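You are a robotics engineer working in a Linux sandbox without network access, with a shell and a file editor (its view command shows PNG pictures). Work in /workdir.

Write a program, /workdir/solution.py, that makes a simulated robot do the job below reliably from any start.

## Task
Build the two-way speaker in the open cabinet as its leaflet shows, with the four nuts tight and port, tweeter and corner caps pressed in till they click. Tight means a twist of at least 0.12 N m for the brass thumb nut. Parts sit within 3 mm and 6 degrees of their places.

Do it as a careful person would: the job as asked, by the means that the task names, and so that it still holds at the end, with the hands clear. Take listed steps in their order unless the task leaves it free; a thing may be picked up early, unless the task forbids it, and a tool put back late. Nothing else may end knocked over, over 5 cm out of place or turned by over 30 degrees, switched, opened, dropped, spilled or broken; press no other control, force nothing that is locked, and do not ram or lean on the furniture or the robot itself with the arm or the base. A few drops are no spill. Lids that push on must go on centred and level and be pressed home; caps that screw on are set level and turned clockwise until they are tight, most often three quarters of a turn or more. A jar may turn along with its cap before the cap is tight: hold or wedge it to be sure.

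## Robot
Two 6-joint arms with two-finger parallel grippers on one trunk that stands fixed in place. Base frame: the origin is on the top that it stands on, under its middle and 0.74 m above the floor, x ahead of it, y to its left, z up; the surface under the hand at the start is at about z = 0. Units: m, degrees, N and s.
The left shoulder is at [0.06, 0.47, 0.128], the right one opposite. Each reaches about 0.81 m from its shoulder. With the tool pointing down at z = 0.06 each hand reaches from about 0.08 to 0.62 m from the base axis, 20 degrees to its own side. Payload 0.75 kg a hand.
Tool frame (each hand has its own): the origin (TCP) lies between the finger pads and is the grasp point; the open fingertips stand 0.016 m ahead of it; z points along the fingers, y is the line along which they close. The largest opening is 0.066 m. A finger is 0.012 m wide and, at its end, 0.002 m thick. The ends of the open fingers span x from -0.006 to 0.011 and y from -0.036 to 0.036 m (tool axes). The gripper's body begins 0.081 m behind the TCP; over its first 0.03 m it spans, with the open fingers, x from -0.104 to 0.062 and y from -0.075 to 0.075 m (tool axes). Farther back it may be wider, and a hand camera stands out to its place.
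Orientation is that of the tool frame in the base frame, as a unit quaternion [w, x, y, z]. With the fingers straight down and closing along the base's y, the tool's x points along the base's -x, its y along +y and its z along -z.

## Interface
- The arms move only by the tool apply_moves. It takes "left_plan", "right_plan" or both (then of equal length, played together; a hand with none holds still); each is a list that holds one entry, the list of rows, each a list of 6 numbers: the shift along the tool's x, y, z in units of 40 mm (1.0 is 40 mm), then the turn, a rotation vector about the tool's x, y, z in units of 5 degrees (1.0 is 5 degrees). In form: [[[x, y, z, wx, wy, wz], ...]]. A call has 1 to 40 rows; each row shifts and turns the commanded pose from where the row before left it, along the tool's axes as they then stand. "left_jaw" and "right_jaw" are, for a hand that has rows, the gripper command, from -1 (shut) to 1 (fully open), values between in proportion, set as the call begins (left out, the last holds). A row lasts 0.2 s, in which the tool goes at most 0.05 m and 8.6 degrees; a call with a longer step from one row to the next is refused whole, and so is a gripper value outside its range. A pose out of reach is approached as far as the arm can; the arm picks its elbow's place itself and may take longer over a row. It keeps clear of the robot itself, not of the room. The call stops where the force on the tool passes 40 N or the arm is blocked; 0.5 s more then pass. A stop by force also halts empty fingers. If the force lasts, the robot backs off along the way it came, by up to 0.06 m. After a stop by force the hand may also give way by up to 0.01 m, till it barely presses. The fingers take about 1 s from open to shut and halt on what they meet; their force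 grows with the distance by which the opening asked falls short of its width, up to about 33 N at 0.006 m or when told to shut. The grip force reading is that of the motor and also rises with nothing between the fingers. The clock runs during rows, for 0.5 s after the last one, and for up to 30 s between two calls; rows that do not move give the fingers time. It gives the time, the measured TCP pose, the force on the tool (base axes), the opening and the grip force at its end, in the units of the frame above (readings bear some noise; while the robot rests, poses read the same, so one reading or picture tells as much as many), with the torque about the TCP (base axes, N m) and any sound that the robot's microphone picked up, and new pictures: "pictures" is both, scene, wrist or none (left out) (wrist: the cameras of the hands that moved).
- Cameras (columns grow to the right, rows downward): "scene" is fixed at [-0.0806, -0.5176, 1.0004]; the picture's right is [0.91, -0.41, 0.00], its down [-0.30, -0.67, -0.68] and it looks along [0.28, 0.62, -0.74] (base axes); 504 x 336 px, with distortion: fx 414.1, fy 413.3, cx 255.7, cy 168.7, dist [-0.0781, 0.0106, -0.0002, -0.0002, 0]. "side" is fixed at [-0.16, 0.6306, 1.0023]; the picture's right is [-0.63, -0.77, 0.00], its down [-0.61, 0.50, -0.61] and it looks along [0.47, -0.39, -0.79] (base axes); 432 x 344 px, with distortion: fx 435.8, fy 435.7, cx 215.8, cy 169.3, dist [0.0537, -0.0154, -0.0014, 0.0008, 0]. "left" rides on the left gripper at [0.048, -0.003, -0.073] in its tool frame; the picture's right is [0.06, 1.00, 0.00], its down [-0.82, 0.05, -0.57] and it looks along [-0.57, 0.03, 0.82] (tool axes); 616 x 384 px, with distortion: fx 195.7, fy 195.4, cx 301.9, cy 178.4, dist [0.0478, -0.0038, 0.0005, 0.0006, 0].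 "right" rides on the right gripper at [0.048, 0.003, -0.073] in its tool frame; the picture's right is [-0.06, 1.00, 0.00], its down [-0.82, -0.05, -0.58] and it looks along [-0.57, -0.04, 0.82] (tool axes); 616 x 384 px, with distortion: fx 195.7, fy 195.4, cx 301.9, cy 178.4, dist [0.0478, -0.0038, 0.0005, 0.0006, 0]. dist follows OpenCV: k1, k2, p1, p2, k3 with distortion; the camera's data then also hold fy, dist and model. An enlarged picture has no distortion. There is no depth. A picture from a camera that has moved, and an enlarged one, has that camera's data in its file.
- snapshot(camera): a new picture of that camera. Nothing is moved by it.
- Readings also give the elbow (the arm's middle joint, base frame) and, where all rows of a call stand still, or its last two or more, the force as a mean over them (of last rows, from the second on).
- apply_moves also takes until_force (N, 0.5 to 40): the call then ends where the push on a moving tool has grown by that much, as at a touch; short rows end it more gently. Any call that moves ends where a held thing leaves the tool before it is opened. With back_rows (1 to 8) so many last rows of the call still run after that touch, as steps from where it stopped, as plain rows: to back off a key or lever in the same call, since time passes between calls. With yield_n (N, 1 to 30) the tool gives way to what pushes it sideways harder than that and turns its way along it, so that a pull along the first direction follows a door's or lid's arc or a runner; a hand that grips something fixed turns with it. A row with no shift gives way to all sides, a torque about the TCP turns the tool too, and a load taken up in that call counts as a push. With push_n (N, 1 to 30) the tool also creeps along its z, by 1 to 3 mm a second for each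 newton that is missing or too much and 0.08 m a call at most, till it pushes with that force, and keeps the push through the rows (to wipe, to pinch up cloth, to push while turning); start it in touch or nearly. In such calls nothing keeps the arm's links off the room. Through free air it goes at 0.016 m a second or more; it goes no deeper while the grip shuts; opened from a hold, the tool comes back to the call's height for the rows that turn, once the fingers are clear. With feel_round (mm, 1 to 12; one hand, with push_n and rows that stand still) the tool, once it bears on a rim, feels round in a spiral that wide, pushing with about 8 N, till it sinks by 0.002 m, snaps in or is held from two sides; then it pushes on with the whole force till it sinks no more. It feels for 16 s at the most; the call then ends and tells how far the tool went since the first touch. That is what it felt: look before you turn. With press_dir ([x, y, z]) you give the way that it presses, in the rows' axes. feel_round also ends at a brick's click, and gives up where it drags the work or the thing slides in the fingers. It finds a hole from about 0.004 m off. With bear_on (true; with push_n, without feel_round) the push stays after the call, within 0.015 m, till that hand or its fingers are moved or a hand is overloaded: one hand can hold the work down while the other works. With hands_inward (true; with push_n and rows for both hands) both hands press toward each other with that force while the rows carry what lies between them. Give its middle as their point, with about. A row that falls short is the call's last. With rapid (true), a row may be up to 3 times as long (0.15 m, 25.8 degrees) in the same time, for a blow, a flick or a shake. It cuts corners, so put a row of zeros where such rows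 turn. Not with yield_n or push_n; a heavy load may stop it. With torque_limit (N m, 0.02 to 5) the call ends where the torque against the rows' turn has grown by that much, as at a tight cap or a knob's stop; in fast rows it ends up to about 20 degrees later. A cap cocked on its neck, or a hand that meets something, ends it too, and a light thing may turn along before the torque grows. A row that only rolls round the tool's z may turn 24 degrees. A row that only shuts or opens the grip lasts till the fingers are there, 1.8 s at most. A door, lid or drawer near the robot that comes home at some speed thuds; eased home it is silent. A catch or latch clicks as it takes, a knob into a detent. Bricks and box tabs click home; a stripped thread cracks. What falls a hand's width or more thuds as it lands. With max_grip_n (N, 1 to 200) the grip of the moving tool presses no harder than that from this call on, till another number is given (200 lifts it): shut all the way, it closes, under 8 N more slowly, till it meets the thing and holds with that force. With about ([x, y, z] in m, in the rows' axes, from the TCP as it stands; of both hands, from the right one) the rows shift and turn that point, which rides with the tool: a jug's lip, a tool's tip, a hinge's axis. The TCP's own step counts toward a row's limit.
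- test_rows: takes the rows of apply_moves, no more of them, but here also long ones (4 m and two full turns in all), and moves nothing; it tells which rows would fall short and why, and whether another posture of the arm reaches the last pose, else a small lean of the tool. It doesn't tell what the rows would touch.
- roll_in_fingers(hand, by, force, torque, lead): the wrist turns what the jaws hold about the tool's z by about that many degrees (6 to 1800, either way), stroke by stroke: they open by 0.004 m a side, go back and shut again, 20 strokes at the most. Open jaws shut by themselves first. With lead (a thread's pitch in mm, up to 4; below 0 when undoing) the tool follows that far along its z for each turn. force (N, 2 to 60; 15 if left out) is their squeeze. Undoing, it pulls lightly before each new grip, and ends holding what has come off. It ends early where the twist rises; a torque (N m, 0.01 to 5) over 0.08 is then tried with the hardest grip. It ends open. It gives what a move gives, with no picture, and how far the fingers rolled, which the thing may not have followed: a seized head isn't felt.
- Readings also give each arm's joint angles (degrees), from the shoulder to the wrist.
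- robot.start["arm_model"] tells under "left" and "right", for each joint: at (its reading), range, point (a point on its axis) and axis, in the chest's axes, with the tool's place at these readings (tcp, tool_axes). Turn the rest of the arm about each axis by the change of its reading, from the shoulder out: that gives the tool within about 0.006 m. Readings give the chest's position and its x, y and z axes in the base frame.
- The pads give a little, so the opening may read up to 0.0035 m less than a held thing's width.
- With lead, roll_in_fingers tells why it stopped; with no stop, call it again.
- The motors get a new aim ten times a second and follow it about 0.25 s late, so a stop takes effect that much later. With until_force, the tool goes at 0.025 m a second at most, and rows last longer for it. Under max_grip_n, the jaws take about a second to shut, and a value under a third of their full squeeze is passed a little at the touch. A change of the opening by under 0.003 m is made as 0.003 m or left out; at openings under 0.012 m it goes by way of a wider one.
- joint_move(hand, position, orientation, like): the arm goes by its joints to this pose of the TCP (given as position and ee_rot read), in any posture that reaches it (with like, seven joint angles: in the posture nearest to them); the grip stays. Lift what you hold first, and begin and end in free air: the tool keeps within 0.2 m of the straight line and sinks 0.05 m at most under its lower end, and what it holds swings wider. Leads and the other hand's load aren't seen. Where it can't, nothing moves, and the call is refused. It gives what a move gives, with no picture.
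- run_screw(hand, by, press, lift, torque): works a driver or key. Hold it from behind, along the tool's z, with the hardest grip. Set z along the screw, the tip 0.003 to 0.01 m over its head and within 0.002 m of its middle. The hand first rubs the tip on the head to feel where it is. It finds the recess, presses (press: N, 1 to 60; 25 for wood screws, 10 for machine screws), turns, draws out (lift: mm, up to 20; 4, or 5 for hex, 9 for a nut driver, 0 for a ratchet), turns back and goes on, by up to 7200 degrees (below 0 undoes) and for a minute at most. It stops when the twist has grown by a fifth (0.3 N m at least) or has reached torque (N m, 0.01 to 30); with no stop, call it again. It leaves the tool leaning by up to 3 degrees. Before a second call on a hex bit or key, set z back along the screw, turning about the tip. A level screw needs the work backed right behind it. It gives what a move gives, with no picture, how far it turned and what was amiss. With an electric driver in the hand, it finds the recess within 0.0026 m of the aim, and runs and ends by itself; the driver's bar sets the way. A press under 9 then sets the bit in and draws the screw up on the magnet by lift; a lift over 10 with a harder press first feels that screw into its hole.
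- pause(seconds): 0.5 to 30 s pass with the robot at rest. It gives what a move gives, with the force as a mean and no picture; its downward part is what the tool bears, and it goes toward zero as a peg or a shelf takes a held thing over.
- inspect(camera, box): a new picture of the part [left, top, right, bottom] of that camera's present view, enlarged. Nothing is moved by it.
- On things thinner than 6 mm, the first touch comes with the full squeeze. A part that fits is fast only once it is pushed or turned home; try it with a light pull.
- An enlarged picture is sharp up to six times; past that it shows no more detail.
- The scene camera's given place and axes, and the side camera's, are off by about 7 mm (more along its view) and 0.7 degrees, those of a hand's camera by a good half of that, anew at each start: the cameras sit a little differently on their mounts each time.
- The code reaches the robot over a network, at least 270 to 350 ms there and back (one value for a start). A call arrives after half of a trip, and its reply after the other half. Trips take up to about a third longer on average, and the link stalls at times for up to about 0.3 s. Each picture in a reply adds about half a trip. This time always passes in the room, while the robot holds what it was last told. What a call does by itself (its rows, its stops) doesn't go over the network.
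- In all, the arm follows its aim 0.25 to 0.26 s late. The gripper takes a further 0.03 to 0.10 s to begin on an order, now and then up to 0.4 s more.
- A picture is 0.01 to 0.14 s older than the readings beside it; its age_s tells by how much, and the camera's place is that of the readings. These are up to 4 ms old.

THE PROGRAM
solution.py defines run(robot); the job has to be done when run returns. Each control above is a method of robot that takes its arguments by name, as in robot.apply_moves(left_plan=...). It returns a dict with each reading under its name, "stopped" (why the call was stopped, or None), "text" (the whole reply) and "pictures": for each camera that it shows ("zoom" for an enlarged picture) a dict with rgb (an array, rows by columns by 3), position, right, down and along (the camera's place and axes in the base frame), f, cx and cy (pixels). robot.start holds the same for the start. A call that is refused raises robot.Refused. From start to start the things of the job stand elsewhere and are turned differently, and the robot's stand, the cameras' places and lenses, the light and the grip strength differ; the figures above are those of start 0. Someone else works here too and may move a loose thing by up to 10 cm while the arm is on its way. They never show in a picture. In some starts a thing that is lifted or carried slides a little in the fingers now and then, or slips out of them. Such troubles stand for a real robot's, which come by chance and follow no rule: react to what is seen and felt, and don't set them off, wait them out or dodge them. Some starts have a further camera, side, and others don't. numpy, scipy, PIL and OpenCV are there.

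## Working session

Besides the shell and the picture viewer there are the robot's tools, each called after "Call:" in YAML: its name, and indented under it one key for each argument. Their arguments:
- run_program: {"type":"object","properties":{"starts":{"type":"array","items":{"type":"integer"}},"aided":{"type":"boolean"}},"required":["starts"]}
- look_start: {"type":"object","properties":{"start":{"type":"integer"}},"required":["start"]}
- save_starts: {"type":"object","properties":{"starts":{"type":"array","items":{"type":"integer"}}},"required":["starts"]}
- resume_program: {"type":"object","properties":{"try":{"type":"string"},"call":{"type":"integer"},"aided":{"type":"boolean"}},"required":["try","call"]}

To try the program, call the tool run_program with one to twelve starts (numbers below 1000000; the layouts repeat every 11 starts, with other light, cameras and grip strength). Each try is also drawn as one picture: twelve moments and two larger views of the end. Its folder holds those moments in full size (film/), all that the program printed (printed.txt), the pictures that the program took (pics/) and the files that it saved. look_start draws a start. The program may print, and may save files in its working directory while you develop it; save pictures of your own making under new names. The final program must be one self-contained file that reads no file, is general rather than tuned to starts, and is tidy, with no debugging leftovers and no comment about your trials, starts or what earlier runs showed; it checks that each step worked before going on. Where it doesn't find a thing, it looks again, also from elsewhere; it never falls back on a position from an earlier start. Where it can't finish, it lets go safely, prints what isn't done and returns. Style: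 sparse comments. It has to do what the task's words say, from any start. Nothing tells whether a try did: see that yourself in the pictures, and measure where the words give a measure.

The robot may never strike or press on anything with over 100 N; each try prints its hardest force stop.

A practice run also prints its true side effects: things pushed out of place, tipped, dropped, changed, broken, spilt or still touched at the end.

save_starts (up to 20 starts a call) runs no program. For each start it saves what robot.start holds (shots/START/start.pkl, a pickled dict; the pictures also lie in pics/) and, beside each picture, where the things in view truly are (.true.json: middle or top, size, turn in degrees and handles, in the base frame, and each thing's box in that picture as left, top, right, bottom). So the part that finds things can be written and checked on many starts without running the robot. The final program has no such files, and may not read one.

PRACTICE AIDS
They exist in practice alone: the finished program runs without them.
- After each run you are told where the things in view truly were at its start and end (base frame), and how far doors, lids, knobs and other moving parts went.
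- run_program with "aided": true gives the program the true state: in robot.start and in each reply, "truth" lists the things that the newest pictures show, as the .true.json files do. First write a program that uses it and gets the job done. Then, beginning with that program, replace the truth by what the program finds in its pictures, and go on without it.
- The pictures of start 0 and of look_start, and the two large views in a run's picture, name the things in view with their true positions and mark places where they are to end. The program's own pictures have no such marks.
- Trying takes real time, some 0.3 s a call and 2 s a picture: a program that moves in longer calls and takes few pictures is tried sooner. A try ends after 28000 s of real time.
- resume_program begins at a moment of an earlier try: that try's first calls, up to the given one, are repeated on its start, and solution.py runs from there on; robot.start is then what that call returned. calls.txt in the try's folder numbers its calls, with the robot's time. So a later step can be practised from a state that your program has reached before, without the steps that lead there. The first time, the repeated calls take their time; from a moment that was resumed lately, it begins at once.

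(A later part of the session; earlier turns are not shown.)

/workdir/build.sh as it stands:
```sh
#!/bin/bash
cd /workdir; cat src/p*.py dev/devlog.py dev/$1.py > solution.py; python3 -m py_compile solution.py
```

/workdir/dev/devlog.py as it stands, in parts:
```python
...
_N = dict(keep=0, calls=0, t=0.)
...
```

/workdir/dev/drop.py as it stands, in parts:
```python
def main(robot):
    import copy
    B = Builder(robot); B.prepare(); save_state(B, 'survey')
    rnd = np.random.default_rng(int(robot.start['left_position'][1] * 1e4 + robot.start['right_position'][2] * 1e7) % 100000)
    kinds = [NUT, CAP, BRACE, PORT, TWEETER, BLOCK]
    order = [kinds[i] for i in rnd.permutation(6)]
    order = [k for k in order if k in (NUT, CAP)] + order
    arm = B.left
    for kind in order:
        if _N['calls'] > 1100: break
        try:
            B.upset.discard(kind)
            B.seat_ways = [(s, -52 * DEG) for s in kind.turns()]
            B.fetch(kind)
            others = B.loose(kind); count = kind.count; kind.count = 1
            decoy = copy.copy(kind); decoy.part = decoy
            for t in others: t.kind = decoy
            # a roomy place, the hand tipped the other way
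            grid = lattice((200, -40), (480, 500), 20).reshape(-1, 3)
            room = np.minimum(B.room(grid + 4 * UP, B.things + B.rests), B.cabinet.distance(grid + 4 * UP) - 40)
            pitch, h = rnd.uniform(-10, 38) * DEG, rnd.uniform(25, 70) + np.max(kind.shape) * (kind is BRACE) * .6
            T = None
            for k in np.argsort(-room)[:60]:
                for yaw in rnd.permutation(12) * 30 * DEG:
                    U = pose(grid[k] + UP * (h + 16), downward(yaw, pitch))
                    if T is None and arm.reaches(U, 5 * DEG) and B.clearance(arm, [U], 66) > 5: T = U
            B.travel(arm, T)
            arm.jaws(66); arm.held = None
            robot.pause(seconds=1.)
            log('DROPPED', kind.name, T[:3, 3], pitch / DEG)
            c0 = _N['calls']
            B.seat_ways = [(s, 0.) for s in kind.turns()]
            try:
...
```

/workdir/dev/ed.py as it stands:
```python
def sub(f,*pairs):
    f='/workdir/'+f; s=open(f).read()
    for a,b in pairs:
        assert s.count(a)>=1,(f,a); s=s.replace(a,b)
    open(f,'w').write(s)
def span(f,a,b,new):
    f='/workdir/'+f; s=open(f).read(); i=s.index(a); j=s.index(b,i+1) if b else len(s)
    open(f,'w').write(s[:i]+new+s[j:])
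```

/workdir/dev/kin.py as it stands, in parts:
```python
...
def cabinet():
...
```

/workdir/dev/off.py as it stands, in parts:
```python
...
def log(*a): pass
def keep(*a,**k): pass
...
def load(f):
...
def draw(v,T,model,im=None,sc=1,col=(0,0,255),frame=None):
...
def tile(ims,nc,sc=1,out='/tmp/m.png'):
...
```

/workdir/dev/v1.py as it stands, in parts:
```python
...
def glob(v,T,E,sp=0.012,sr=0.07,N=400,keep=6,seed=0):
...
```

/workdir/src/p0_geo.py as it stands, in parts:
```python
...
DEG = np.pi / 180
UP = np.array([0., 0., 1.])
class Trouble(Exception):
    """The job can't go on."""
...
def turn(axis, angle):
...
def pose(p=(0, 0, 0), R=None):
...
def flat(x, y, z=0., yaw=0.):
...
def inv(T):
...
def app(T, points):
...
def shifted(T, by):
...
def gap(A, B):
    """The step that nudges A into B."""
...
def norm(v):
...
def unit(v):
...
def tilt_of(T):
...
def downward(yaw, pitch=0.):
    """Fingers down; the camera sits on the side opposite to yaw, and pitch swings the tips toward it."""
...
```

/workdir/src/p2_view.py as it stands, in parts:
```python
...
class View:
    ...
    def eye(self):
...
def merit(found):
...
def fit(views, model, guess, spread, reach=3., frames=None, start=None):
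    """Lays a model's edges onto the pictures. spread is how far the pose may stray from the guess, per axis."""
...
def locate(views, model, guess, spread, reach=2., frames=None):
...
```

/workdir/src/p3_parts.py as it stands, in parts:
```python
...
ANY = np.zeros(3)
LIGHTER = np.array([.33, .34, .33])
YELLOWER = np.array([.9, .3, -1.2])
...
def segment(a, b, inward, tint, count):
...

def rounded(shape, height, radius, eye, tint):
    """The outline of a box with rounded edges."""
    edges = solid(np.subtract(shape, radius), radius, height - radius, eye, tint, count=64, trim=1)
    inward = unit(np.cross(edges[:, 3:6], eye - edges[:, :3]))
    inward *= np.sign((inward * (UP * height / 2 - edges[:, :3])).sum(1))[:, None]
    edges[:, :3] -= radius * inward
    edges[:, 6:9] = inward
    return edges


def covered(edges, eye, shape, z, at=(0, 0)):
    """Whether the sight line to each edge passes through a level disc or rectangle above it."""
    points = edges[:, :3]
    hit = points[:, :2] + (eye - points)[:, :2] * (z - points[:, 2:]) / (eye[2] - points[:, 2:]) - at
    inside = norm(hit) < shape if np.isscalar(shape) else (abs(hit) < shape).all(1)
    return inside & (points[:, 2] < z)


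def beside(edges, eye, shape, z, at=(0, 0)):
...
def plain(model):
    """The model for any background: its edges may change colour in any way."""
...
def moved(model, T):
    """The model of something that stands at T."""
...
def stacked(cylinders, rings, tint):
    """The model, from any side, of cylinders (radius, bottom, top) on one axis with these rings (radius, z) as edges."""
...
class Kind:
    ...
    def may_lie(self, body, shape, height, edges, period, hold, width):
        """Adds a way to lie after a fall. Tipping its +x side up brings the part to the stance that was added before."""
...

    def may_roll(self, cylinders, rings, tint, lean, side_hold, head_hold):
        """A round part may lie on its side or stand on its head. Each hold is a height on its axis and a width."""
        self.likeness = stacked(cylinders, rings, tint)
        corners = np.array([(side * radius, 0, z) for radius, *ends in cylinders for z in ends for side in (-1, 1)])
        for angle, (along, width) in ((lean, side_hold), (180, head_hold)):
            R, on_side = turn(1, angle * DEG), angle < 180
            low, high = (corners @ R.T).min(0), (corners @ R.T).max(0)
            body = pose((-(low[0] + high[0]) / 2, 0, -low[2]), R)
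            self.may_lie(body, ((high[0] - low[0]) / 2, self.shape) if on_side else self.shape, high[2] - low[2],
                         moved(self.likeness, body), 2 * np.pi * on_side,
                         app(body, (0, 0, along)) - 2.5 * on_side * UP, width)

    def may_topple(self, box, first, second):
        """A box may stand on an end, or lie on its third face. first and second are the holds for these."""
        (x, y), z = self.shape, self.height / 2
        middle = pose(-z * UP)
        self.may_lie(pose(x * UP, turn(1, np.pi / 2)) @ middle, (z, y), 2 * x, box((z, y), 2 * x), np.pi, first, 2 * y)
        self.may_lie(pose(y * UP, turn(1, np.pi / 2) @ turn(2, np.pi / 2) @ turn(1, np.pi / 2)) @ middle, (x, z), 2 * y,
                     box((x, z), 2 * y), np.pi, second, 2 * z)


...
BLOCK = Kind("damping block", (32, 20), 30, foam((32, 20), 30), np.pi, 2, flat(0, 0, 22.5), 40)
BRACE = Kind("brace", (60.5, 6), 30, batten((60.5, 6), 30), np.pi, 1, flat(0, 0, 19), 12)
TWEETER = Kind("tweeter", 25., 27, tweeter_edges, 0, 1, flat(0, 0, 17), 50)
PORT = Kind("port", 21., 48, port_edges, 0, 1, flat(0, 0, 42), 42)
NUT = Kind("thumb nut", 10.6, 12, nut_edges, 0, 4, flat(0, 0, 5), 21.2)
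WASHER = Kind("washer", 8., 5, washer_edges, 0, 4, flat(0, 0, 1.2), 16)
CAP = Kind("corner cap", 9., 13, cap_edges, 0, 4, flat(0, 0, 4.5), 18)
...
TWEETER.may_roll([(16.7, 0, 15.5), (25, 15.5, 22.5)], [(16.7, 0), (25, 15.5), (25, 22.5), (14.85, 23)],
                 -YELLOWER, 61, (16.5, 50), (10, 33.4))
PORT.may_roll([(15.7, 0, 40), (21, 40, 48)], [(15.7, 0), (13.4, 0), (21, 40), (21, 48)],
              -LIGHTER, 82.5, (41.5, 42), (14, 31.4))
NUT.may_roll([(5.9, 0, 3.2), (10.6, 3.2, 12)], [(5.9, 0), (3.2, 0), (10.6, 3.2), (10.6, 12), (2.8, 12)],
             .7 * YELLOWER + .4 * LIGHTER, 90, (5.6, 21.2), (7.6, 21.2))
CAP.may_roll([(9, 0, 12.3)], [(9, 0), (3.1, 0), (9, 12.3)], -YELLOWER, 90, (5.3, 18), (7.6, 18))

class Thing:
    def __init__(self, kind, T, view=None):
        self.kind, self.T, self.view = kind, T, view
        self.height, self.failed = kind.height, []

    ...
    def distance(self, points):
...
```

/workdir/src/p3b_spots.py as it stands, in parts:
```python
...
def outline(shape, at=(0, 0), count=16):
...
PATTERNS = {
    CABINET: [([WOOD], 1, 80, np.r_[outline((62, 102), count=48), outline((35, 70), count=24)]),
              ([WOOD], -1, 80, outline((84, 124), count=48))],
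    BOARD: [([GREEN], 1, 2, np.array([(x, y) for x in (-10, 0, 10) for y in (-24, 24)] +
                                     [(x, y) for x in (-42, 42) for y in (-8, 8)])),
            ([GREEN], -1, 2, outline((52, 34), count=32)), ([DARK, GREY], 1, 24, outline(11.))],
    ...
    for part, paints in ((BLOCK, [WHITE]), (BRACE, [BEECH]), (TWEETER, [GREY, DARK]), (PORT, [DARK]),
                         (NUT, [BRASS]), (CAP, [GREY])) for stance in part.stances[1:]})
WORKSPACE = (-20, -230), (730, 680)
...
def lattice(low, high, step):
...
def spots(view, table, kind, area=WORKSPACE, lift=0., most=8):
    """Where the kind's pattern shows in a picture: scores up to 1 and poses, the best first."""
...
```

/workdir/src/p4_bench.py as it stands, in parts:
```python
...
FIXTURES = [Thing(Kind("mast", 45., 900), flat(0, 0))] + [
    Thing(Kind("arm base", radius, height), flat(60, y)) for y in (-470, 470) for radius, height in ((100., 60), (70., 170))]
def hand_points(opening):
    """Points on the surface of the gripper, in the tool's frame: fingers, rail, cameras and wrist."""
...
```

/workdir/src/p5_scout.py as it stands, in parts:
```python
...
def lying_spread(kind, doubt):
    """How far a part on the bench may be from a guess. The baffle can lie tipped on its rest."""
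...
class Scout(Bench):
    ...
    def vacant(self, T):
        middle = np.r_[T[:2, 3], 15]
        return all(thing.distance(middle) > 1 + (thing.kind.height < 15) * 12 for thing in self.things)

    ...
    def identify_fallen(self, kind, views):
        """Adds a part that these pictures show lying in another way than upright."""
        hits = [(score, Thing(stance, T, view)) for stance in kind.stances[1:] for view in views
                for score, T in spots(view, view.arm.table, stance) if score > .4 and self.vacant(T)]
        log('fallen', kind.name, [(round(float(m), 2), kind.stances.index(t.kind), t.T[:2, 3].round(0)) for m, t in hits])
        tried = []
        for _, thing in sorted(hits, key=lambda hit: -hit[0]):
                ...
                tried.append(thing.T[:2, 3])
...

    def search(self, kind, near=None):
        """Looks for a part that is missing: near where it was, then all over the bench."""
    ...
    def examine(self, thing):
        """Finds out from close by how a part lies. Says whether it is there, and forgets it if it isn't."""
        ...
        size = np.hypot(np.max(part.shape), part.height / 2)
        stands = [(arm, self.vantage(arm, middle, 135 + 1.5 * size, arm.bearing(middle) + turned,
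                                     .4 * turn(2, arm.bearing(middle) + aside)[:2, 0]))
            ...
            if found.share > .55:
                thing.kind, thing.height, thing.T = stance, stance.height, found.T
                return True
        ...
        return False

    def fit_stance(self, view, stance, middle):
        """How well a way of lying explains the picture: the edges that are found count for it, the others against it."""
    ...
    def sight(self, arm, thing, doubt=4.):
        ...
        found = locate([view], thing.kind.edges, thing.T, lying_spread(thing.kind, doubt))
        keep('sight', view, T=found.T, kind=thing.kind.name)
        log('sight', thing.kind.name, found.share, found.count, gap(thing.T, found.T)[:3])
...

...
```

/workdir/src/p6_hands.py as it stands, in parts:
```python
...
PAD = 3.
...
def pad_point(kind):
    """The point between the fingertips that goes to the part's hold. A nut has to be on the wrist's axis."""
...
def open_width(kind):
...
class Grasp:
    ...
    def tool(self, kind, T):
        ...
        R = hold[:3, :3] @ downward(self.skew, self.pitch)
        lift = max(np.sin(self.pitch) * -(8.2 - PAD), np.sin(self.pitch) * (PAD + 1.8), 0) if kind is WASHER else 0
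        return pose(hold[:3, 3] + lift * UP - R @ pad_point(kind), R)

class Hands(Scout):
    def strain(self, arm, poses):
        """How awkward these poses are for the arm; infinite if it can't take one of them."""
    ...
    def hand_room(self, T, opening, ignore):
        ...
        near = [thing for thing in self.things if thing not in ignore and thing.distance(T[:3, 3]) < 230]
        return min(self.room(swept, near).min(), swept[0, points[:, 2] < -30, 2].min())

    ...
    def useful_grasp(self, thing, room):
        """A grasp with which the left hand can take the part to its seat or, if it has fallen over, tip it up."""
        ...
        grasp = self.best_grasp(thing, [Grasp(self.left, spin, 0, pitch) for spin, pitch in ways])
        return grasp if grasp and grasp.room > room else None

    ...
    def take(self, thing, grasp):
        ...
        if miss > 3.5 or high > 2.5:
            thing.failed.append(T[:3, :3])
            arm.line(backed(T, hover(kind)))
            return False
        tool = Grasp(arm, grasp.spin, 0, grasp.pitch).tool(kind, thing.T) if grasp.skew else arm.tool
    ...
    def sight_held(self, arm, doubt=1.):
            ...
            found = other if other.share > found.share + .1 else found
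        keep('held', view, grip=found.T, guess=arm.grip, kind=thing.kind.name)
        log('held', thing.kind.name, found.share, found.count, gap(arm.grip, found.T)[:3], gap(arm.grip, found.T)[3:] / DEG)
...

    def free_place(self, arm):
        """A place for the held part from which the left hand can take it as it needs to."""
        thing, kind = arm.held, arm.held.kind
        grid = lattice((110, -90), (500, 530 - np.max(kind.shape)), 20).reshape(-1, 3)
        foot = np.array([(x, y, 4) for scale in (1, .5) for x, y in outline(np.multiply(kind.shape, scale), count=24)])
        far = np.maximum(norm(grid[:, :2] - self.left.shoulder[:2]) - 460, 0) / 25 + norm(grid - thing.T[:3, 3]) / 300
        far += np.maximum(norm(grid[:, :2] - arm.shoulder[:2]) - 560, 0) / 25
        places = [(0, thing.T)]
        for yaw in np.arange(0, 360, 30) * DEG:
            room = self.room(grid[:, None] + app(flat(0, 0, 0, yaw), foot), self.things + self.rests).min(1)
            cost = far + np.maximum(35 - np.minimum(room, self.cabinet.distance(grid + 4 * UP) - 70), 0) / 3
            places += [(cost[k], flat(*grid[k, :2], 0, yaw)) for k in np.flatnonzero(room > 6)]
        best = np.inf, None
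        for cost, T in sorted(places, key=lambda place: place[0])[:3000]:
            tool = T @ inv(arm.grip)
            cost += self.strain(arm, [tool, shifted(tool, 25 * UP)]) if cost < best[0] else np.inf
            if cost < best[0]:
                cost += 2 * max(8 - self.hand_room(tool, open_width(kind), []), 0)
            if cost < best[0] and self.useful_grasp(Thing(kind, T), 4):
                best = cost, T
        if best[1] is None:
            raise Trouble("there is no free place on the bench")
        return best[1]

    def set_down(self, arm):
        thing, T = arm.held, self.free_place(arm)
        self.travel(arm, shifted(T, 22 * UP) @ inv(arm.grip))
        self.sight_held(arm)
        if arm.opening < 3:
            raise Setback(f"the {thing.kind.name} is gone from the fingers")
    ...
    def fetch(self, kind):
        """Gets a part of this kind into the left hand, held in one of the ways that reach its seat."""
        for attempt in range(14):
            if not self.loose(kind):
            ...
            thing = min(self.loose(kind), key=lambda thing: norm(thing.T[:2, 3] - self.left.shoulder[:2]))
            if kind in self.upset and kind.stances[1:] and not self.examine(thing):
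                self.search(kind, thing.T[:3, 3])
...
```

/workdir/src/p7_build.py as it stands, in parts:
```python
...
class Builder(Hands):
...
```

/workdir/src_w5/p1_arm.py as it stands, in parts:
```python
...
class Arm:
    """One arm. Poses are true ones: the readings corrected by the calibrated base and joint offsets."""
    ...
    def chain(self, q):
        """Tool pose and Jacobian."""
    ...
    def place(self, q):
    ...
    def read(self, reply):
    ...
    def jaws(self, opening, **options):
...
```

View /tmp/m.png

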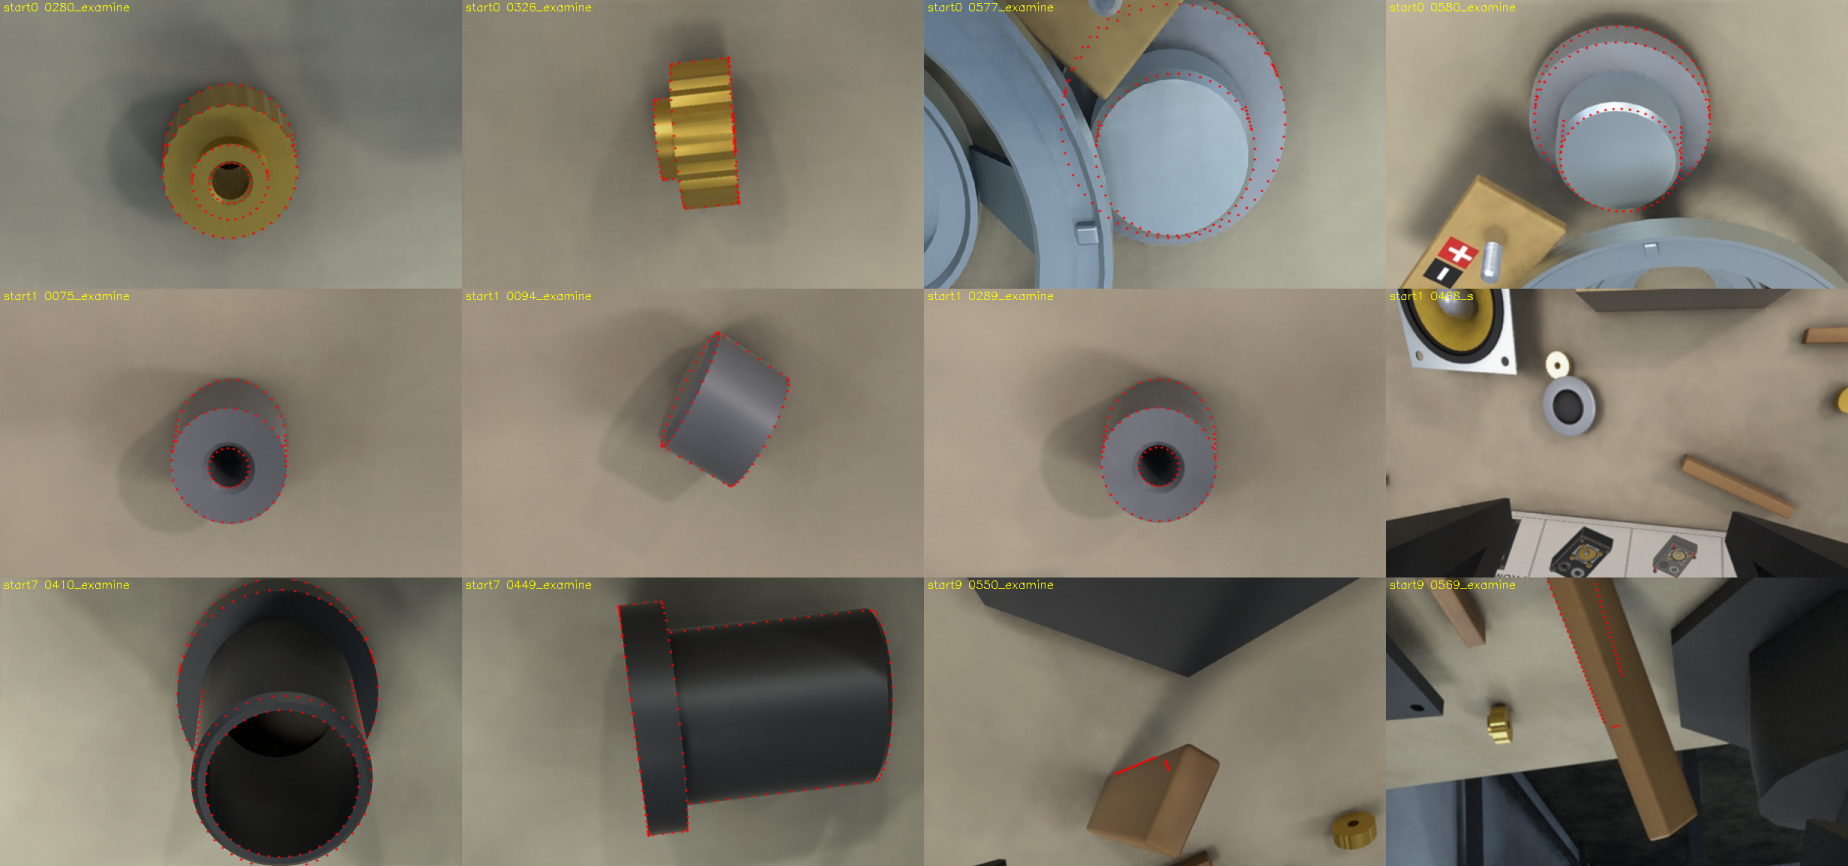

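```bash
cd /workdir && cat > /tmp/t2.py <<'EOF'
exec(open('/workdir/dev/off.py').read())
import re
for s in (0,1,7,9):
    d=pickle.load(open(sorted(glob.glob(f'/workdir/runs/024_start{s}/st/*'))[0],'rb'))
    L=open(f'/workdir/runs/024_start{s}/log.txt').read().split('\n'); seen=set()
    for i,l in enumerate(L):
        m=re.search(r'take (.*) (left|right) spin (\S+) pitch (\S+) room (\S+) miss (\S+) high (\S+)',l)
        if not m: continue
        q=re.findall(r'\[([^\]]*)\]',L[i-1])
        if len(q)<4: continue
        q=np.array(q[3].split(),float)*DEG; a=Arm(FakeRobot,m[2]); T=a.chain(q)[0]
        P=app(T,hand_points(30)); dd=[f.distance(P).min() for f in FIXTURES]
        bad=float(m[6])>3.5 or float(m[7])>2.5
        key=(m[1],bad,round(min(dd)/4))
        if (bad or min(dd)<45) and key not in seen:
            seen.add(key); print(s,l[:6],m[1][:6],m[4],'BAD' if bad else 'ok',m[6],m[7],'fix',np.round(dd)[[0,3,4]],'q',np.round(q/DEG),T[:3,3].round())
EOF
python3 /tmp/t2.py; python3 dev/show.py 3 0.7 024_start7:435,439 024_start0:300; grep -n "identify tweeter" runs/024_start1/log.txt | head -3
```

```text
0 [71 17 corner -52.0 BAD 11.77 7.97 fix [488.  28.  45.] q [ -50.   10.  143.   32.   73. -165.] [221. 506.  21.]
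0 [117 2 corner 0.0 ok 0.32 0.07 fix [402.  25.  28.] q [ -3. -22. 155.   1.  45.  -6.] [227. 478.  21.]
0 [191 4 corner 0.0 ok 1.18 1.21 fix [401.  26.  29.] q [ -3. -22. 155.   1.  45.  -6.] [228. 477.  23.]
0 [268 6 thumb  -52.0 ok 1.11 2.23 fix [ 45. 247. 276.] q [ 82.  36.  95. -48.  78. 132.] [259.  98.  13.]
0 [353 8 thumb  0.0 ok 0.54 0.85 fix [ 35. 253. 281.] q [ 78.  21. 102.   1.  55.   0.] [149.  61.  21.]
1 [161 3 thumb  -52.0 BAD 1.22 2.88 fix [503. 232. 261.] q [  -4.   37.   94.   41.   86. -140.] [435. 363.  15.]
1 [174 3 thumb  -52.0 BAD 0.55 2.67 fix [469. 167. 197.] q [  -8.   21.  125.   71.   56. -137.] [425. 362.  15.]
1 [416 8 tweete -52.0 BAD 1.66 6.97 fix [172. 391. 412.] q [ 68.  45.  72. -58.  21.  70.] [ 371. -125.   37.]
7 [87 20 thumb  -52.0 ok 0.08 1.93 fix [ 29. 171. 186.] q [ 94.  17. 132. -95.  36. 139.] [150.  72.   8.]
7 [165 3 corner 0.0 ok 0.47 -0.13 fix [185.  31.  40.] q [ 69. -19. 154.   6.  44.  -6.] [109. 298.  21.]
7 [187 4 corner -52.0 BAD 17.95 13.69 fix [152.  18.  43.] q [110.   8. 143. -25.  74. 161.] [ 96. 328.  22.]
7 [246 6 corner 0.0 ok 0.52 0.24 fix [227.  22.  26.] q [ 61. -22. 156.   6.  44.   1.] [128. 318.  21.]
7 [294 8 corner -52.0 BAD 18.98 15.22 fix [151.  18.  43.] q [110.   8. 143. -25.  74. 160.] [ 96. 327.  23.]
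7 [327 9 corner 0.0 ok 0.72 -0.6 fix [226.  22.  27.] q [ 61. -22. 156.   6.  44.   0.] [128. 317.  20.]
7 [515 1 dampin -52.0 ok 0.56 0.07 fix [ 39. 289. 306.] q [  70.   29.  104.   86.   35. -114.] [135. -70.  44.]
7 [612 1 thumb  0.0 ok 0.37 0.74 fix [450.  45.  61.] q [-12. -14. 150.   6.  43.   2.] [258. 498.  21.]
9 [68 16 corner -52.0 ok 0.6 1.58 fix [173.  30.  46.] q [ 77.  11. 143. -37.  73. 163.] [203. 363.  23.]
9 [91 21 corner 38.0 ok 1.11 0.37 fix [184.  43.  57.] q [ 72.   4. 142. -33.  66. -27.] [204. 342.  21.]
9 [115 2 corner 38.0 BAD 10.18 22.4 fix [330.  17.  11.] q [  6. -11. 154.  36.  63.  39.] [173. 352.  37.]
9 [187 5 corner 0.0 ok 0.52 1.65 fix [206.  31.  25.] q [ 54. -18. 152.  -3.  47. -66.] [169. 331.  23.]
9 [277 7 corner 38.0 ok 0.46 -0.66 fix [134.  33.  59.] q [ 98.  -7. 157. -97.  23. -53.] [ 99. 189.  18.]
9 [318 8 thumb  0.0 ok 0.27 -0.62 fix [ 26. 235. 256.] q [81. 39. 72. -0. 69.  7.] [141.  41.  17.]
9 [341 8 thumb  -52.0 BAD 1.8 2.58 fix [ 61. 275. 304.] q [  64.   42.   82.   43.   88. -131.] [118.  36.  14.]
9 [385 9 thumb  38.0 BAD 10.39 21.78 fix [236.  26.  17.] q [ 74. -13. 156. -49.  58. -43.] [223. 369.  41.]
9 [400 1 thumb  38.0 BAD 17.81 24.67 fix [404.  28.  23.] q [-20. -10. 152.  39.  62.  42.] [228. 412.  38.]
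9 [448 1 thumb  38.0 BAD 11.87 18.8 fix [252.  26.  19.] q [ 61.  -9. 152. -39.  65. -34.] [223. 411.  42.]
9 [502 1 thumb  0.0 ok 0.29 -0.3 fix [382.  25.  19.] q [ 12. -19. 153.  -2.  48.  73.] [227. 440.  24.]
29:[57 133s] identify tweeter [(3.0, array([ 378., -131.]))]
217:[468 969s] identify tweeter []
228:[496 1069s] identify tweeter []
```

View /tmp/m.png

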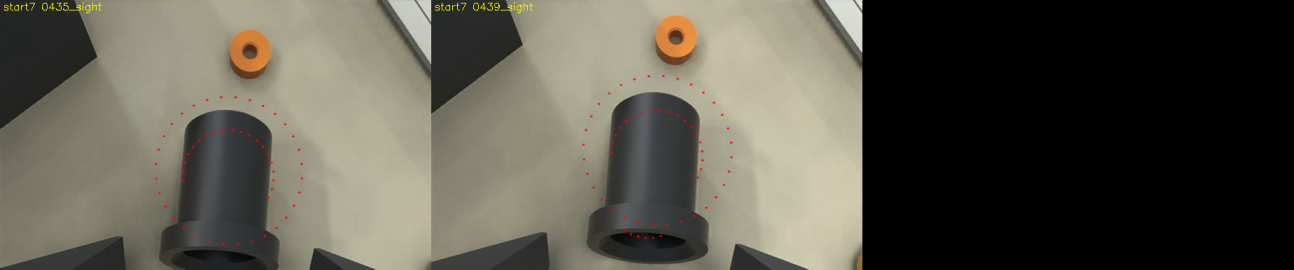

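```bash
cd /workdir && cat > /tmp/t3.py <<'EOF'
exec(open('/workdir/dev/off.py').read())
R='/workdir/runs/024_start'
v=load(R+'1/k/0468_s.pkl')
print([(round(float(s),2),T[:2,3].round()) for s,T in spots(v,v.arm.table,TWEETER)], v.arm.table)
for s,T in spots(v,v.arm.table,TWEETER)[:1]:
    f=locate([v],TWEETER.edges,T,lying_spread(TWEETER,3),2); print(f.share,f.T[:3,3])
d=pickle.load(open(sorted(glob.glob(R+'1/st/*'))[-1],'rb')); print([(n[:6],T[:2,3].round()) for n,T in d['things']])
ims=[]
k=PORT.stances[1]
for a,b in ((433,435),(437,439)):
    e=load(R+'7/k/%04d_examine.pkl'%a); v=load(R+'7/k/%04d_sight.pkl'%b)
    im=draw(v,e.d['T'],k.edges,col=(0,255,0)); ims.append(draw(v,v.d['T'],k.edges,im=im)); print(v.q/DEG, e.q/DEG)
    ims.append(draw(e,e.d['T'],k.edges))
tile(ims,2,.8)
EOF
python3 /tmp/t3.py
```

```text
[(1.0, array([426., 119.]))] [5.04 0.07 0.13]
0.8205128205128205 [425.87 119.49  -0.2 ]
[('cabine', array([239., 205.])), ('baffle', array([244., 436.])), ('woofer', array([355.,  34.])), ('crosso', array([253.,  18.])), ('dampin', array([ 271., -100.])), ('brace', array([488., 289.])), ('tweete', array([ 378., -131.])), ('port', array([616., -81.])), ('thumb ', array([ 516., -119.])), ('thumb ', array([405., 117.])), ('thumb ', array([ 92., -44.])), ('washer', array([192., -92.])), ('washer', array([ 460., -102.])), ('washer', array([ 522., -168.])), ('washer', array([190.,  28.])), ('corner', array([525., 499.])), ('corner', array([453., 451.])), ('thumb ', array([406., 369.])), ('corner', array([411., 511.])), ('dampin', array([403., 481.]))]
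[ 61.21  64.19  20.69 -26.26 103.85 -75.77] [45.36 32.02 65.05  6.6  71.32 -3.12]
[ 61.29  62.7   24.47 -26.51 102.33 -74.71] [46.44 35.21 58.85  6.12 74.28 -2.34]
```

View /tmp/m.png

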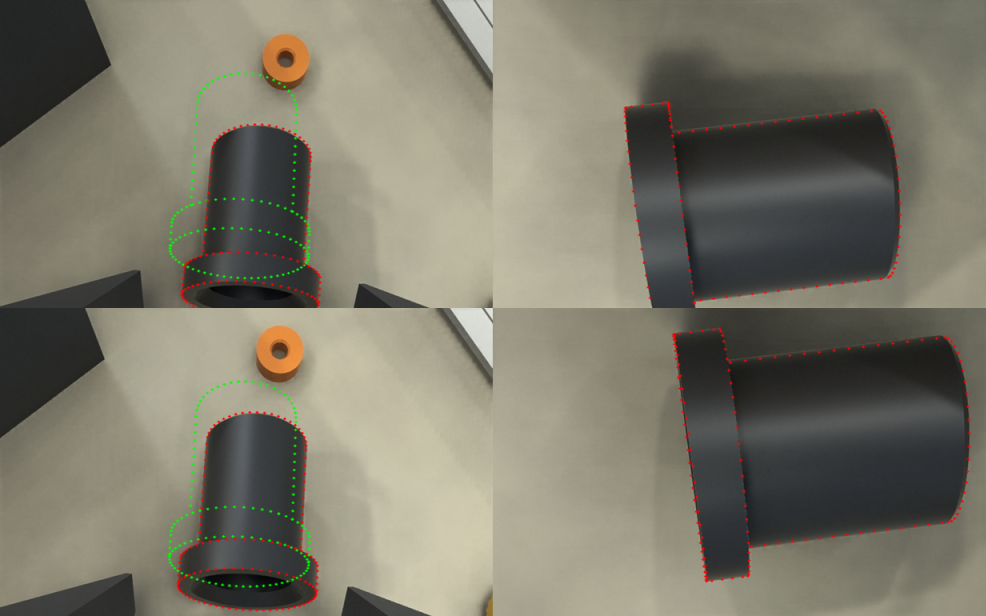

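```bash
cd /workdir && cat > /tmp/e5.py <<'EOF'
exec(open('/workdir/dev/ed.py').read())
span('src/p3_parts.py', 'def rounded(', 'def covered(', '''def rounded(shape, height, radius, eye, tint):
    """The outline of a box with rounded edges."""
    middle, half = UP * height / 2, np.r_[shape, height / 2] - radius
    axes, edges = np.diag(half), []
    for k, i, j in ((0, 1, 2), (1, 2, 0), (2, 0, 1)):
        for a, b in ((-1, -1), (-1, 1), (1, -1), (1, 1)):
            if (a * (eye - middle)[i] > half[i]) != (b * (eye - middle)[j] > half[j]):
                centre, along = middle + a * axes[i] + b * axes[j], axes[k] * (1 - 1 / half[k])
                edges.append(segment(centre - along, centre + along, ANY, tint, int(2 + half[k] / 2.4)))
    edges = np.vstack(edges)
    inward = unit(np.cross(edges[:, 3:6], eye - edges[:, :3]))
    inward *= np.sign((inward * (middle - edges[:, :3])).sum(1))[:, None]
    edges[:, :3] -= radius * inward
    edges[:, 6:9] = inward
    return edges


''')
span('src/p3_parts.py', '    def may_roll(', '    def may_topple(', '''    def may_roll(self, cylinders, rings, tint, *stances):
        """A round part may lie on its side or stand on its head. A stance is a lean, a height to hold at and a width."""
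        self.likeness = stacked(cylinders, rings, tint)
        corners = np.array([(side * radius, 0, z) for radius, *ends in cylinders for z in ends for side in (-1, 1)])
        for lean, along, width in stances:
            R, on_side = turn(1, lean * DEG), lean < 180
            low, high = (corners @ R.T).min(0), (corners @ R.T).max(0)
            body = pose((-(low[0] + high[0]) / 2, 0, -low[2]), R)
            self.may_lie(body, ((high[0] - low[0]) / 2, self.shape) if on_side else self.shape, high[2] - low[2],
                         moved(self.likeness, body), 2 * np.pi * on_side,
                         app(body, (0, 0, along)) - 2.5 * on_side * UP, width)

''')
sub('src/p3_parts.py', ("-YELLOWER, 61, (16.5, 50), (10, 33.4))", "-YELLOWER, (61, 16.5, 50))"),
 ("-LIGHTER, 82.5, (41.5, 42), (14, 31.4))", "-LIGHTER, (82.5, 41.5, 42), (180, 14, 31.4))"),
 ("90, (5.6, 21.2), (7.6, 21.2))", "(90, 5.6, 21.2), (180, 7.6, 21.2))"),
 ("-YELLOWER, 90, (5.3, 18), (7.6, 18))", "-YELLOWER, (90, 5.3, 18), (180, 7.6, 18))"),
 ("self.height, self.failed = kind.height, []", "self.height, self.failed, self.examined = kind.height, [], False"))
sub('src/p5_scout.py', ("""        middle = np.r_[T[:2, 3], 15]
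        return all(thing.distance(middle) > 1 + (thing.kind.height < 15) * 12 for thing in self.things)""",
"""        return all(thing.distance(np.r_[T[:2, 3], thing.T[2, 3] + 3]) > 1 + 5 * (thing.height < 15) for thing in self.things)"""),
("135 + 1.5 * size", "130 + 2 * size"),
("thing.kind, thing.height, thing.T = stance, stance.height, found.T", "thing.kind, thing.height, thing.T, thing.examined = stance, stance.height, found.T, True"),
("keep('sight', view, T=found.T, kind=thing.kind.name)", "keep('sight', view, T=found.T, kind=thing.kind.name, stance=thing.kind.part.stances.index(thing.kind))"))
sub('src/p6_hands.py',
("""        lift = max(np.sin(self.pitch) * -(8.2 - PAD), np.sin(self.pitch) * (PAD + 1.8), 0) if kind is WASHER else 0
        return pose(hold[:3, 3] + lift * UP - R @ pad_point(kind), R)""",
"""        dip = max(np.sin(self.pitch) * (pad_point(kind)[0] - edge) for edge in (-1.8, 8.2))
        return pose(hold[:3, 3] + max(1.2 + dip - hold[2, 3], 0) * UP - R @ pad_point(kind), R)"""),
("""        return min(self.room(swept, near).min(), swept[0, points[:, 2] < -30, 2].min())""",
"""        shy = 32 * min((np.pi - tilt_of(T)) / (15 * DEG), 1)
        return min(self.room(swept, near).min(), self.room(swept, []).min() - shy, swept[0, points[:, 2] < -30, 2].min())"""),
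("        return grasp if grasp and grasp.room > room else None", "        return grasp if grasp and grasp.room > room and len(thing.failed) < 2 else None"),
("            if kind in self.upset and kind.stances[1:] and not self.examine(thing):", "            if kind in self.upset and kind.stances[1:] and not (thing.examined or self.examine(thing)):"),
("""        thing.failed.append(T[:3, :3])
        arm.jaws(open_width(kind))""", """        thing.failed.append(T[:3, :3])
        thing.examined = False
        arm.jaws(open_width(kind))"""),
("keep('held', view, grip=found.T, guess=arm.grip, kind=thing.kind.name)", "keep('held', view, grip=found.T, guess=arm.grip, kind=thing.kind.name, stance=thing.kind.part.stances.index(thing.kind))"),
("for attempt in range(14):", "for attempt in range(18):"))
span('src/p6_hands.py', '    def free_place(self', '    def set_down(', '''    def free_place(self, arm):
        """A place for the held part from which the left hand can take it as it needs to."""
        thing, kind = arm.held, arm.held.kind
        grid = lattice((110, -90), (500, 530 - np.max(kind.shape)), 20).reshape(-1, 3)
        foot = np.array([(x, y, 4) for scale in (1, .5) for x, y in outline(np.multiply(kind.shape, scale), count=24)])
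        away = norm(grid - thing.T[:3, 3])
        far = np.maximum(norm(grid[:, :2] - self.left.shoulder[:2]) - 460, 0) / 25 + away / 300
        far += np.maximum(norm(grid[:, :2] - arm.shoulder[:2]) - 560, 0) / 25 + 6 * (away < 60) * bool(thing.failed)
        places = [] if thing.failed or kind.part in self.upset and kind.part.stances[1:] else [(0, thing.T)]
        for yaw in np.arange(0, 360, 30) * DEG:
            room = self.room(grid[:, None] + app(flat(0, 0, 0, yaw), foot), self.things + self.rests).min(1)
            cost = far + np.maximum(35 - np.minimum(room, self.cabinet.distance(grid + 4 * UP) - 70), 0) / 3
            places += [(cost[k], flat(*grid[k, :2], 0, yaw)) for k in np.flatnonzero(room > 6)]
        best = np.inf, None
        for cost, T in sorted(places, key=lambda place: place[0])[:3000]:
            tool = T @ inv(arm.grip)
            cost += self.strain(arm, [tool, shifted(tool, 25 * UP)]) if cost < best[0] else np.inf
            if cost < best[0]:
                cost += 2 * max(8 - self.hand_room(tool, open_width(kind), []), 0)
            grasp = cost < best[0] and self.useful_grasp(Thing(kind, T), 4)
            if grasp and kind.righted:
                cost += grasp.cost + max(14 - grasp.room, 0) / 2
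            if grasp and cost < best[0]:
                best = cost, T
        if best[1] is None:
            raise Trouble("there is no free place on the bench")
        return best[1]

''')
EOF
python3 /tmp/e5.py; cat > /tmp/t4.py <<'EOF'
exec(open('/workdir/dev/off.py').read())
B=Builder(FakeRobot)
R='/workdir/runs/024_start'
def test(part,cyl,rings,tint,files):
    m=stacked(cyl,rings,tint); out=[]
    for f in files:
        v=load(f); mid=app(v.d['T'],UP*6); r=[]
        for body in (np.eye(4),part.stances[2].body):
            r.append(merit(locate([v],moved(m,body),flat(*mid[:2]),lying_spread(part,5))))
        out.append(round(r[1]-r[0]))
    return out
fs=sorted(glob.glob(R+'*/k/*_examine.pkl')); D=[(f,pickle.load(open(f,'rb'))) for f in fs]
for part,cyl,tint,opts in ((CAP,[(9,0,12.3)],-YELLOWER,[[(9,0),(9,12.3)]+x for x in ([(3.1,0)],[(3.1,.4)],[(2.9,.4)],[(4,0)],[(4.2,0)],[(4.1,0),(3.05,.45)])]),
   (NUT,[(5.9,0,3.2),(10.6,3.2,12)],.7*YELLOWER+.4*LIGHTER,[[(10.6,3.2),(10.6,12),(2.8,12)]+x for x in ([(5.9,0),(3.2,0)],[(3.4,0)],[(5.9,0),(3.5,0)],[(5.9,0),(3.5,0),(2.8,.45)],[(6.1,0),(3.6,0)])])):
    up=[f for f,d in D if d['kind']==part.name and d['stance']==0][:7]; fl=[f for f,d in D if d['kind']==part.name and d['stance']==2]
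    for rings in opts: print(part.name,rings[2:],'flipped',test(part,cyl,rings,tint,fl),'upright',test(part,cyl,rings,tint,up))
# the box model on ordinary views
for kind in (BLOCK,BRACE):
  for nm in ('sight','held'):
    out=[]
    for f in sorted(glob.glob('/workdir/runs/024_*/k/*_%s.pkl'%nm)):
        v=load(f)
        if v.d['kind']!=kind.name: continue
        r=fit([v],kind.edges,v.d['T'],lying_spread(kind,3)) if nm=='sight' else fit([v],plain(kind.edges),v.d['grip'],[.8,.8,.5,.025,.025,.012],1.5,[inv(v.arm.mount)])
        out.append((round(r.share,2),round(float(norm(gap(v.d.get('T',v.d.get('grip')),r.T)[:3])),1)))
    print(kind.name,nm,out[:14])
v=load(R+'9/k/0550_examine.pkl'); print([(round(m),round(f.share,2),f.T[:2,3]) for m,s,f in (B.fit_stance(v,s,v.d['middle']) for s in BRACE.stances)])
EOF
python3 /tmp/t4.py
```

```text
corner cap [(3.1, 0)] flipped [4, 4, 4] upright [-31, -31, -31, -32, 0, -32, -32]
corner cap [(3.1, 0.4)] flipped [16, 21, 16] upright [-31, -31, -31, -32, 0, -32, -32]
corner cap [(2.9, 0.4)] flipped [-15, -28, -10] upright [-30, -30, -30, -30, 0, -30, -30]
corner cap [(4, 0)] flipped [16, 16, 24] upright [-36, -36, -36, -36, 0, -36, -36]
corner cap [(4.2, 0)] flipped [21, 19, 24] upright [-36, -36, -36, -36, 0, -36, -36]
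corner cap [(4.1, 0), (3.05, 0.45)] flipped [24, 24, 27] upright [-66, -66, -66, -66, 0, -66, -66]
thumb nut [(2.8, 12), (5.9, 0), (3.2, 0)] flipped [27, 47, 46, 33, 11, 33, 34, 26] upright [-123, -133, -115, -120, -108, -120, -124]
thumb nut [(2.8, 12), (3.4, 0)] flipped [66, 89, 88, 66, 70, 78, 76, 75] upright [-78, -91, -81, -88, -68, -78, -79]
thumb nut [(2.8, 12), (5.9, 0), (3.5, 0)] flipped [61, 78, 82, 70, 55, 67, 68, 62] upright [-124, -135, -127, -129, -116, -124, -123]
thumb nut [(2.8, 12), (5.9, 0), (3.5, 0), (2.8, 0.45)] flipped [78, 78, 97, 87, 70, 77, 73, 64] upright [-147, -152, -154, -149, -134, -142, -126]
thumb nut [(2.8, 12), (6.1, 0), (3.6, 0)] flipped [66, 83, 92, 72, 65, 72, 71, 69] upright [-127, -132, -124, -124, -114, -126, -126]
damping block sight [(1.0, 0.1), (0.77, 0.0), (0.83, 0.1), (0.98, 0.1), (0.78, 0.4), (0.78, 0.0)]
damping block held [(0.82, 0.1), (0.84, 0.5), (0.97, 0.3), (0.96, 0.1), (0.94, 0.0), (0.96, 0.3), (0.82, 0.3), (0.95, 0.4), (1.0, 0.1), (0.94, 0.1)]
brace sight [(0.92, 0.1), (1.0, 0.0), (1.0, 0.1), (0.88, 0.1), (0.0, 2.2), (0.0, 0.0), (0.54, 3.4), (0.38, 0.0)]
brace held [(0.81, 0.2), (1.0, 0.1), (0.98, 0.1), (0.96, 0.1), (0.96, 0.4), (0.76, 0.1)]
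[(-80, 0.15, array([199.18, 393.77])), (-999, 0.0, array([183.19, 392.98])), (-75, 0.14, array([178.1 , 398.74]))]
```

```bash
cd /workdir && cat > /tmp/e6.py <<'EOF'
exec(open('/workdir/dev/ed.py').read())
sub('src/p3_parts.py', ("[(5.9, 0), (3.2, 0), (10.6, 3.2)", "[(5.9, 0), (3.5, 0), (2.8, .45), (10.6, 3.2)"), ("[(9, 0), (3.1, 0), (9, 12.3)]", "[(9, 0), (4.15, 0), (3.05, .45), (9, 12.3)]"))
sub('src/p3b_spots.py', ("for stance in part.stances[1:]})", "for stance in part.stances[1:] if stance.height < 50})"))
sub('src/p5_scout.py', ("for stance in kind.stances[1:] for view in views\n", "for stance in kind.stances[1:] if stance in PATTERNS for view in views\n"))
sub('dev/drop.py', ("(s, -52 * DEG)", "(s, 0.)"),
 ("    order = [k for k in order if k in (NUT, CAP)] + order\n", "    order = [BRACE] + [k for k in order if k is not BRACE] + [PORT, CAP, BRACE, NUT]\n"),
 ("if _N['calls'] > 1100", "if _N['calls'] > 800"),
 ("pitch, h = rnd.uniform(-10, 38) * DEG, rnd.uniform(25, 70) + np.max(kind.shape) * (kind is BRACE) * .6", "pitch, h = rnd.uniform(28, 42) * DEG, rnd.uniform(45, 80) + kind.height / 2"),
 ("downward(yaw, pitch))", "downward(yaw) @ turn(0, pitch + (kind is BLOCK) * .25))"))
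EOF
python3 /tmp/e6.py; cat > /tmp/t5.py <<'EOF'
exec(open('/workdir/dev/off.py').read())
for kind in (BLOCK,BRACE):
  Z=flat(0,0,0,np.pi/2*(kind is BLOCK))
  for nm in ('sight','held','seat'):
    out=[]
    for f in sorted(glob.glob('/workdir/runs/023_*/k/0[0-2]*_%s.pkl'%nm)):
        v=load(f)
        if v.d['kind']!=kind.name: continue
        T=v.d.get('T',v.d.get('grip'))@Z
        r=fit([v],kind.edges if nm=='sight' else plain(kind.edges),T,lying_spread(kind,3)) if nm!='held' else fit([v],plain(kind.edges),T,[.8,.8,.5,.025,.025,.012],1.5,[inv(v.arm.mount)])
        out.append((r.share,norm(gap(T,r.T)[:3]),norm(gap(T,r.T)[3:])/DEG))
    out=np.array(out); print(kind.name,nm,len(out),'share min/med',out[:,0].min().round(2),np.median(out[:,0]).round(2),'shift max',out[:,1:].max(0))
EOF
python3 /tmp/t5.py; ./build.sh drop
```

```text
damping block sight 26 share min/med 0.65 1.0 shift max [0.61 0.13]
damping block held 76 share min/med 0.52 0.98 shift max [0.73 2.06]
damping block seat 14 share min/med 0.75 0.98 shift max [0.56 0.1 ]
brace sight 7 share min/med 1.0 1.0 shift max [0.43 0.1 ]
brace held 34 share min/med 0.7 0.89 shift max [0.68 1.56]
brace seat 6 share min/med 0.7 0.85 shift max [0.44 0.08]
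```

```bash
cd /workdir && python3 - <<'EOF'
exec(open('/workdir/dev/ed.py').read())
sub('src/p3_parts.py', ("for k, i, j in ((0, 1, 2), (1, 2, 0), (2, 0, 1)):", "for k, i, j in [(0, 1, 2), (1, 2, 0)] + [(2, 0, 1)] * (height > 35):"), ("int(2 + half[k] / 2.4)", "int(2 + half[k] / 2)"),
 ('"""The outline of a box with rounded edges."""','"""The outline of a box with rounded edges. Short upright edges are left out: shadows blur them."""'))
EOF
python3 /tmp/t5.py; ./build.sh drop
```

```text
damping block sight 26 share min/med 0.79 1.0 shift max [0.18 0.06]
damping block held 76 share min/med 0.71 0.98 shift max [0.72 1.79]
damping block seat 14 share min/med 0.81 1.0 shift max [0.4  0.06]
brace sight 7 share min/med 1.0 1.0 shift max [0.56 0.09]
brace held 34 share min/med 0.68 0.9 shift max [0.77 1.39]
brace seat 6 share min/med 0.71 0.86 shift max [0.49 0.07]
```

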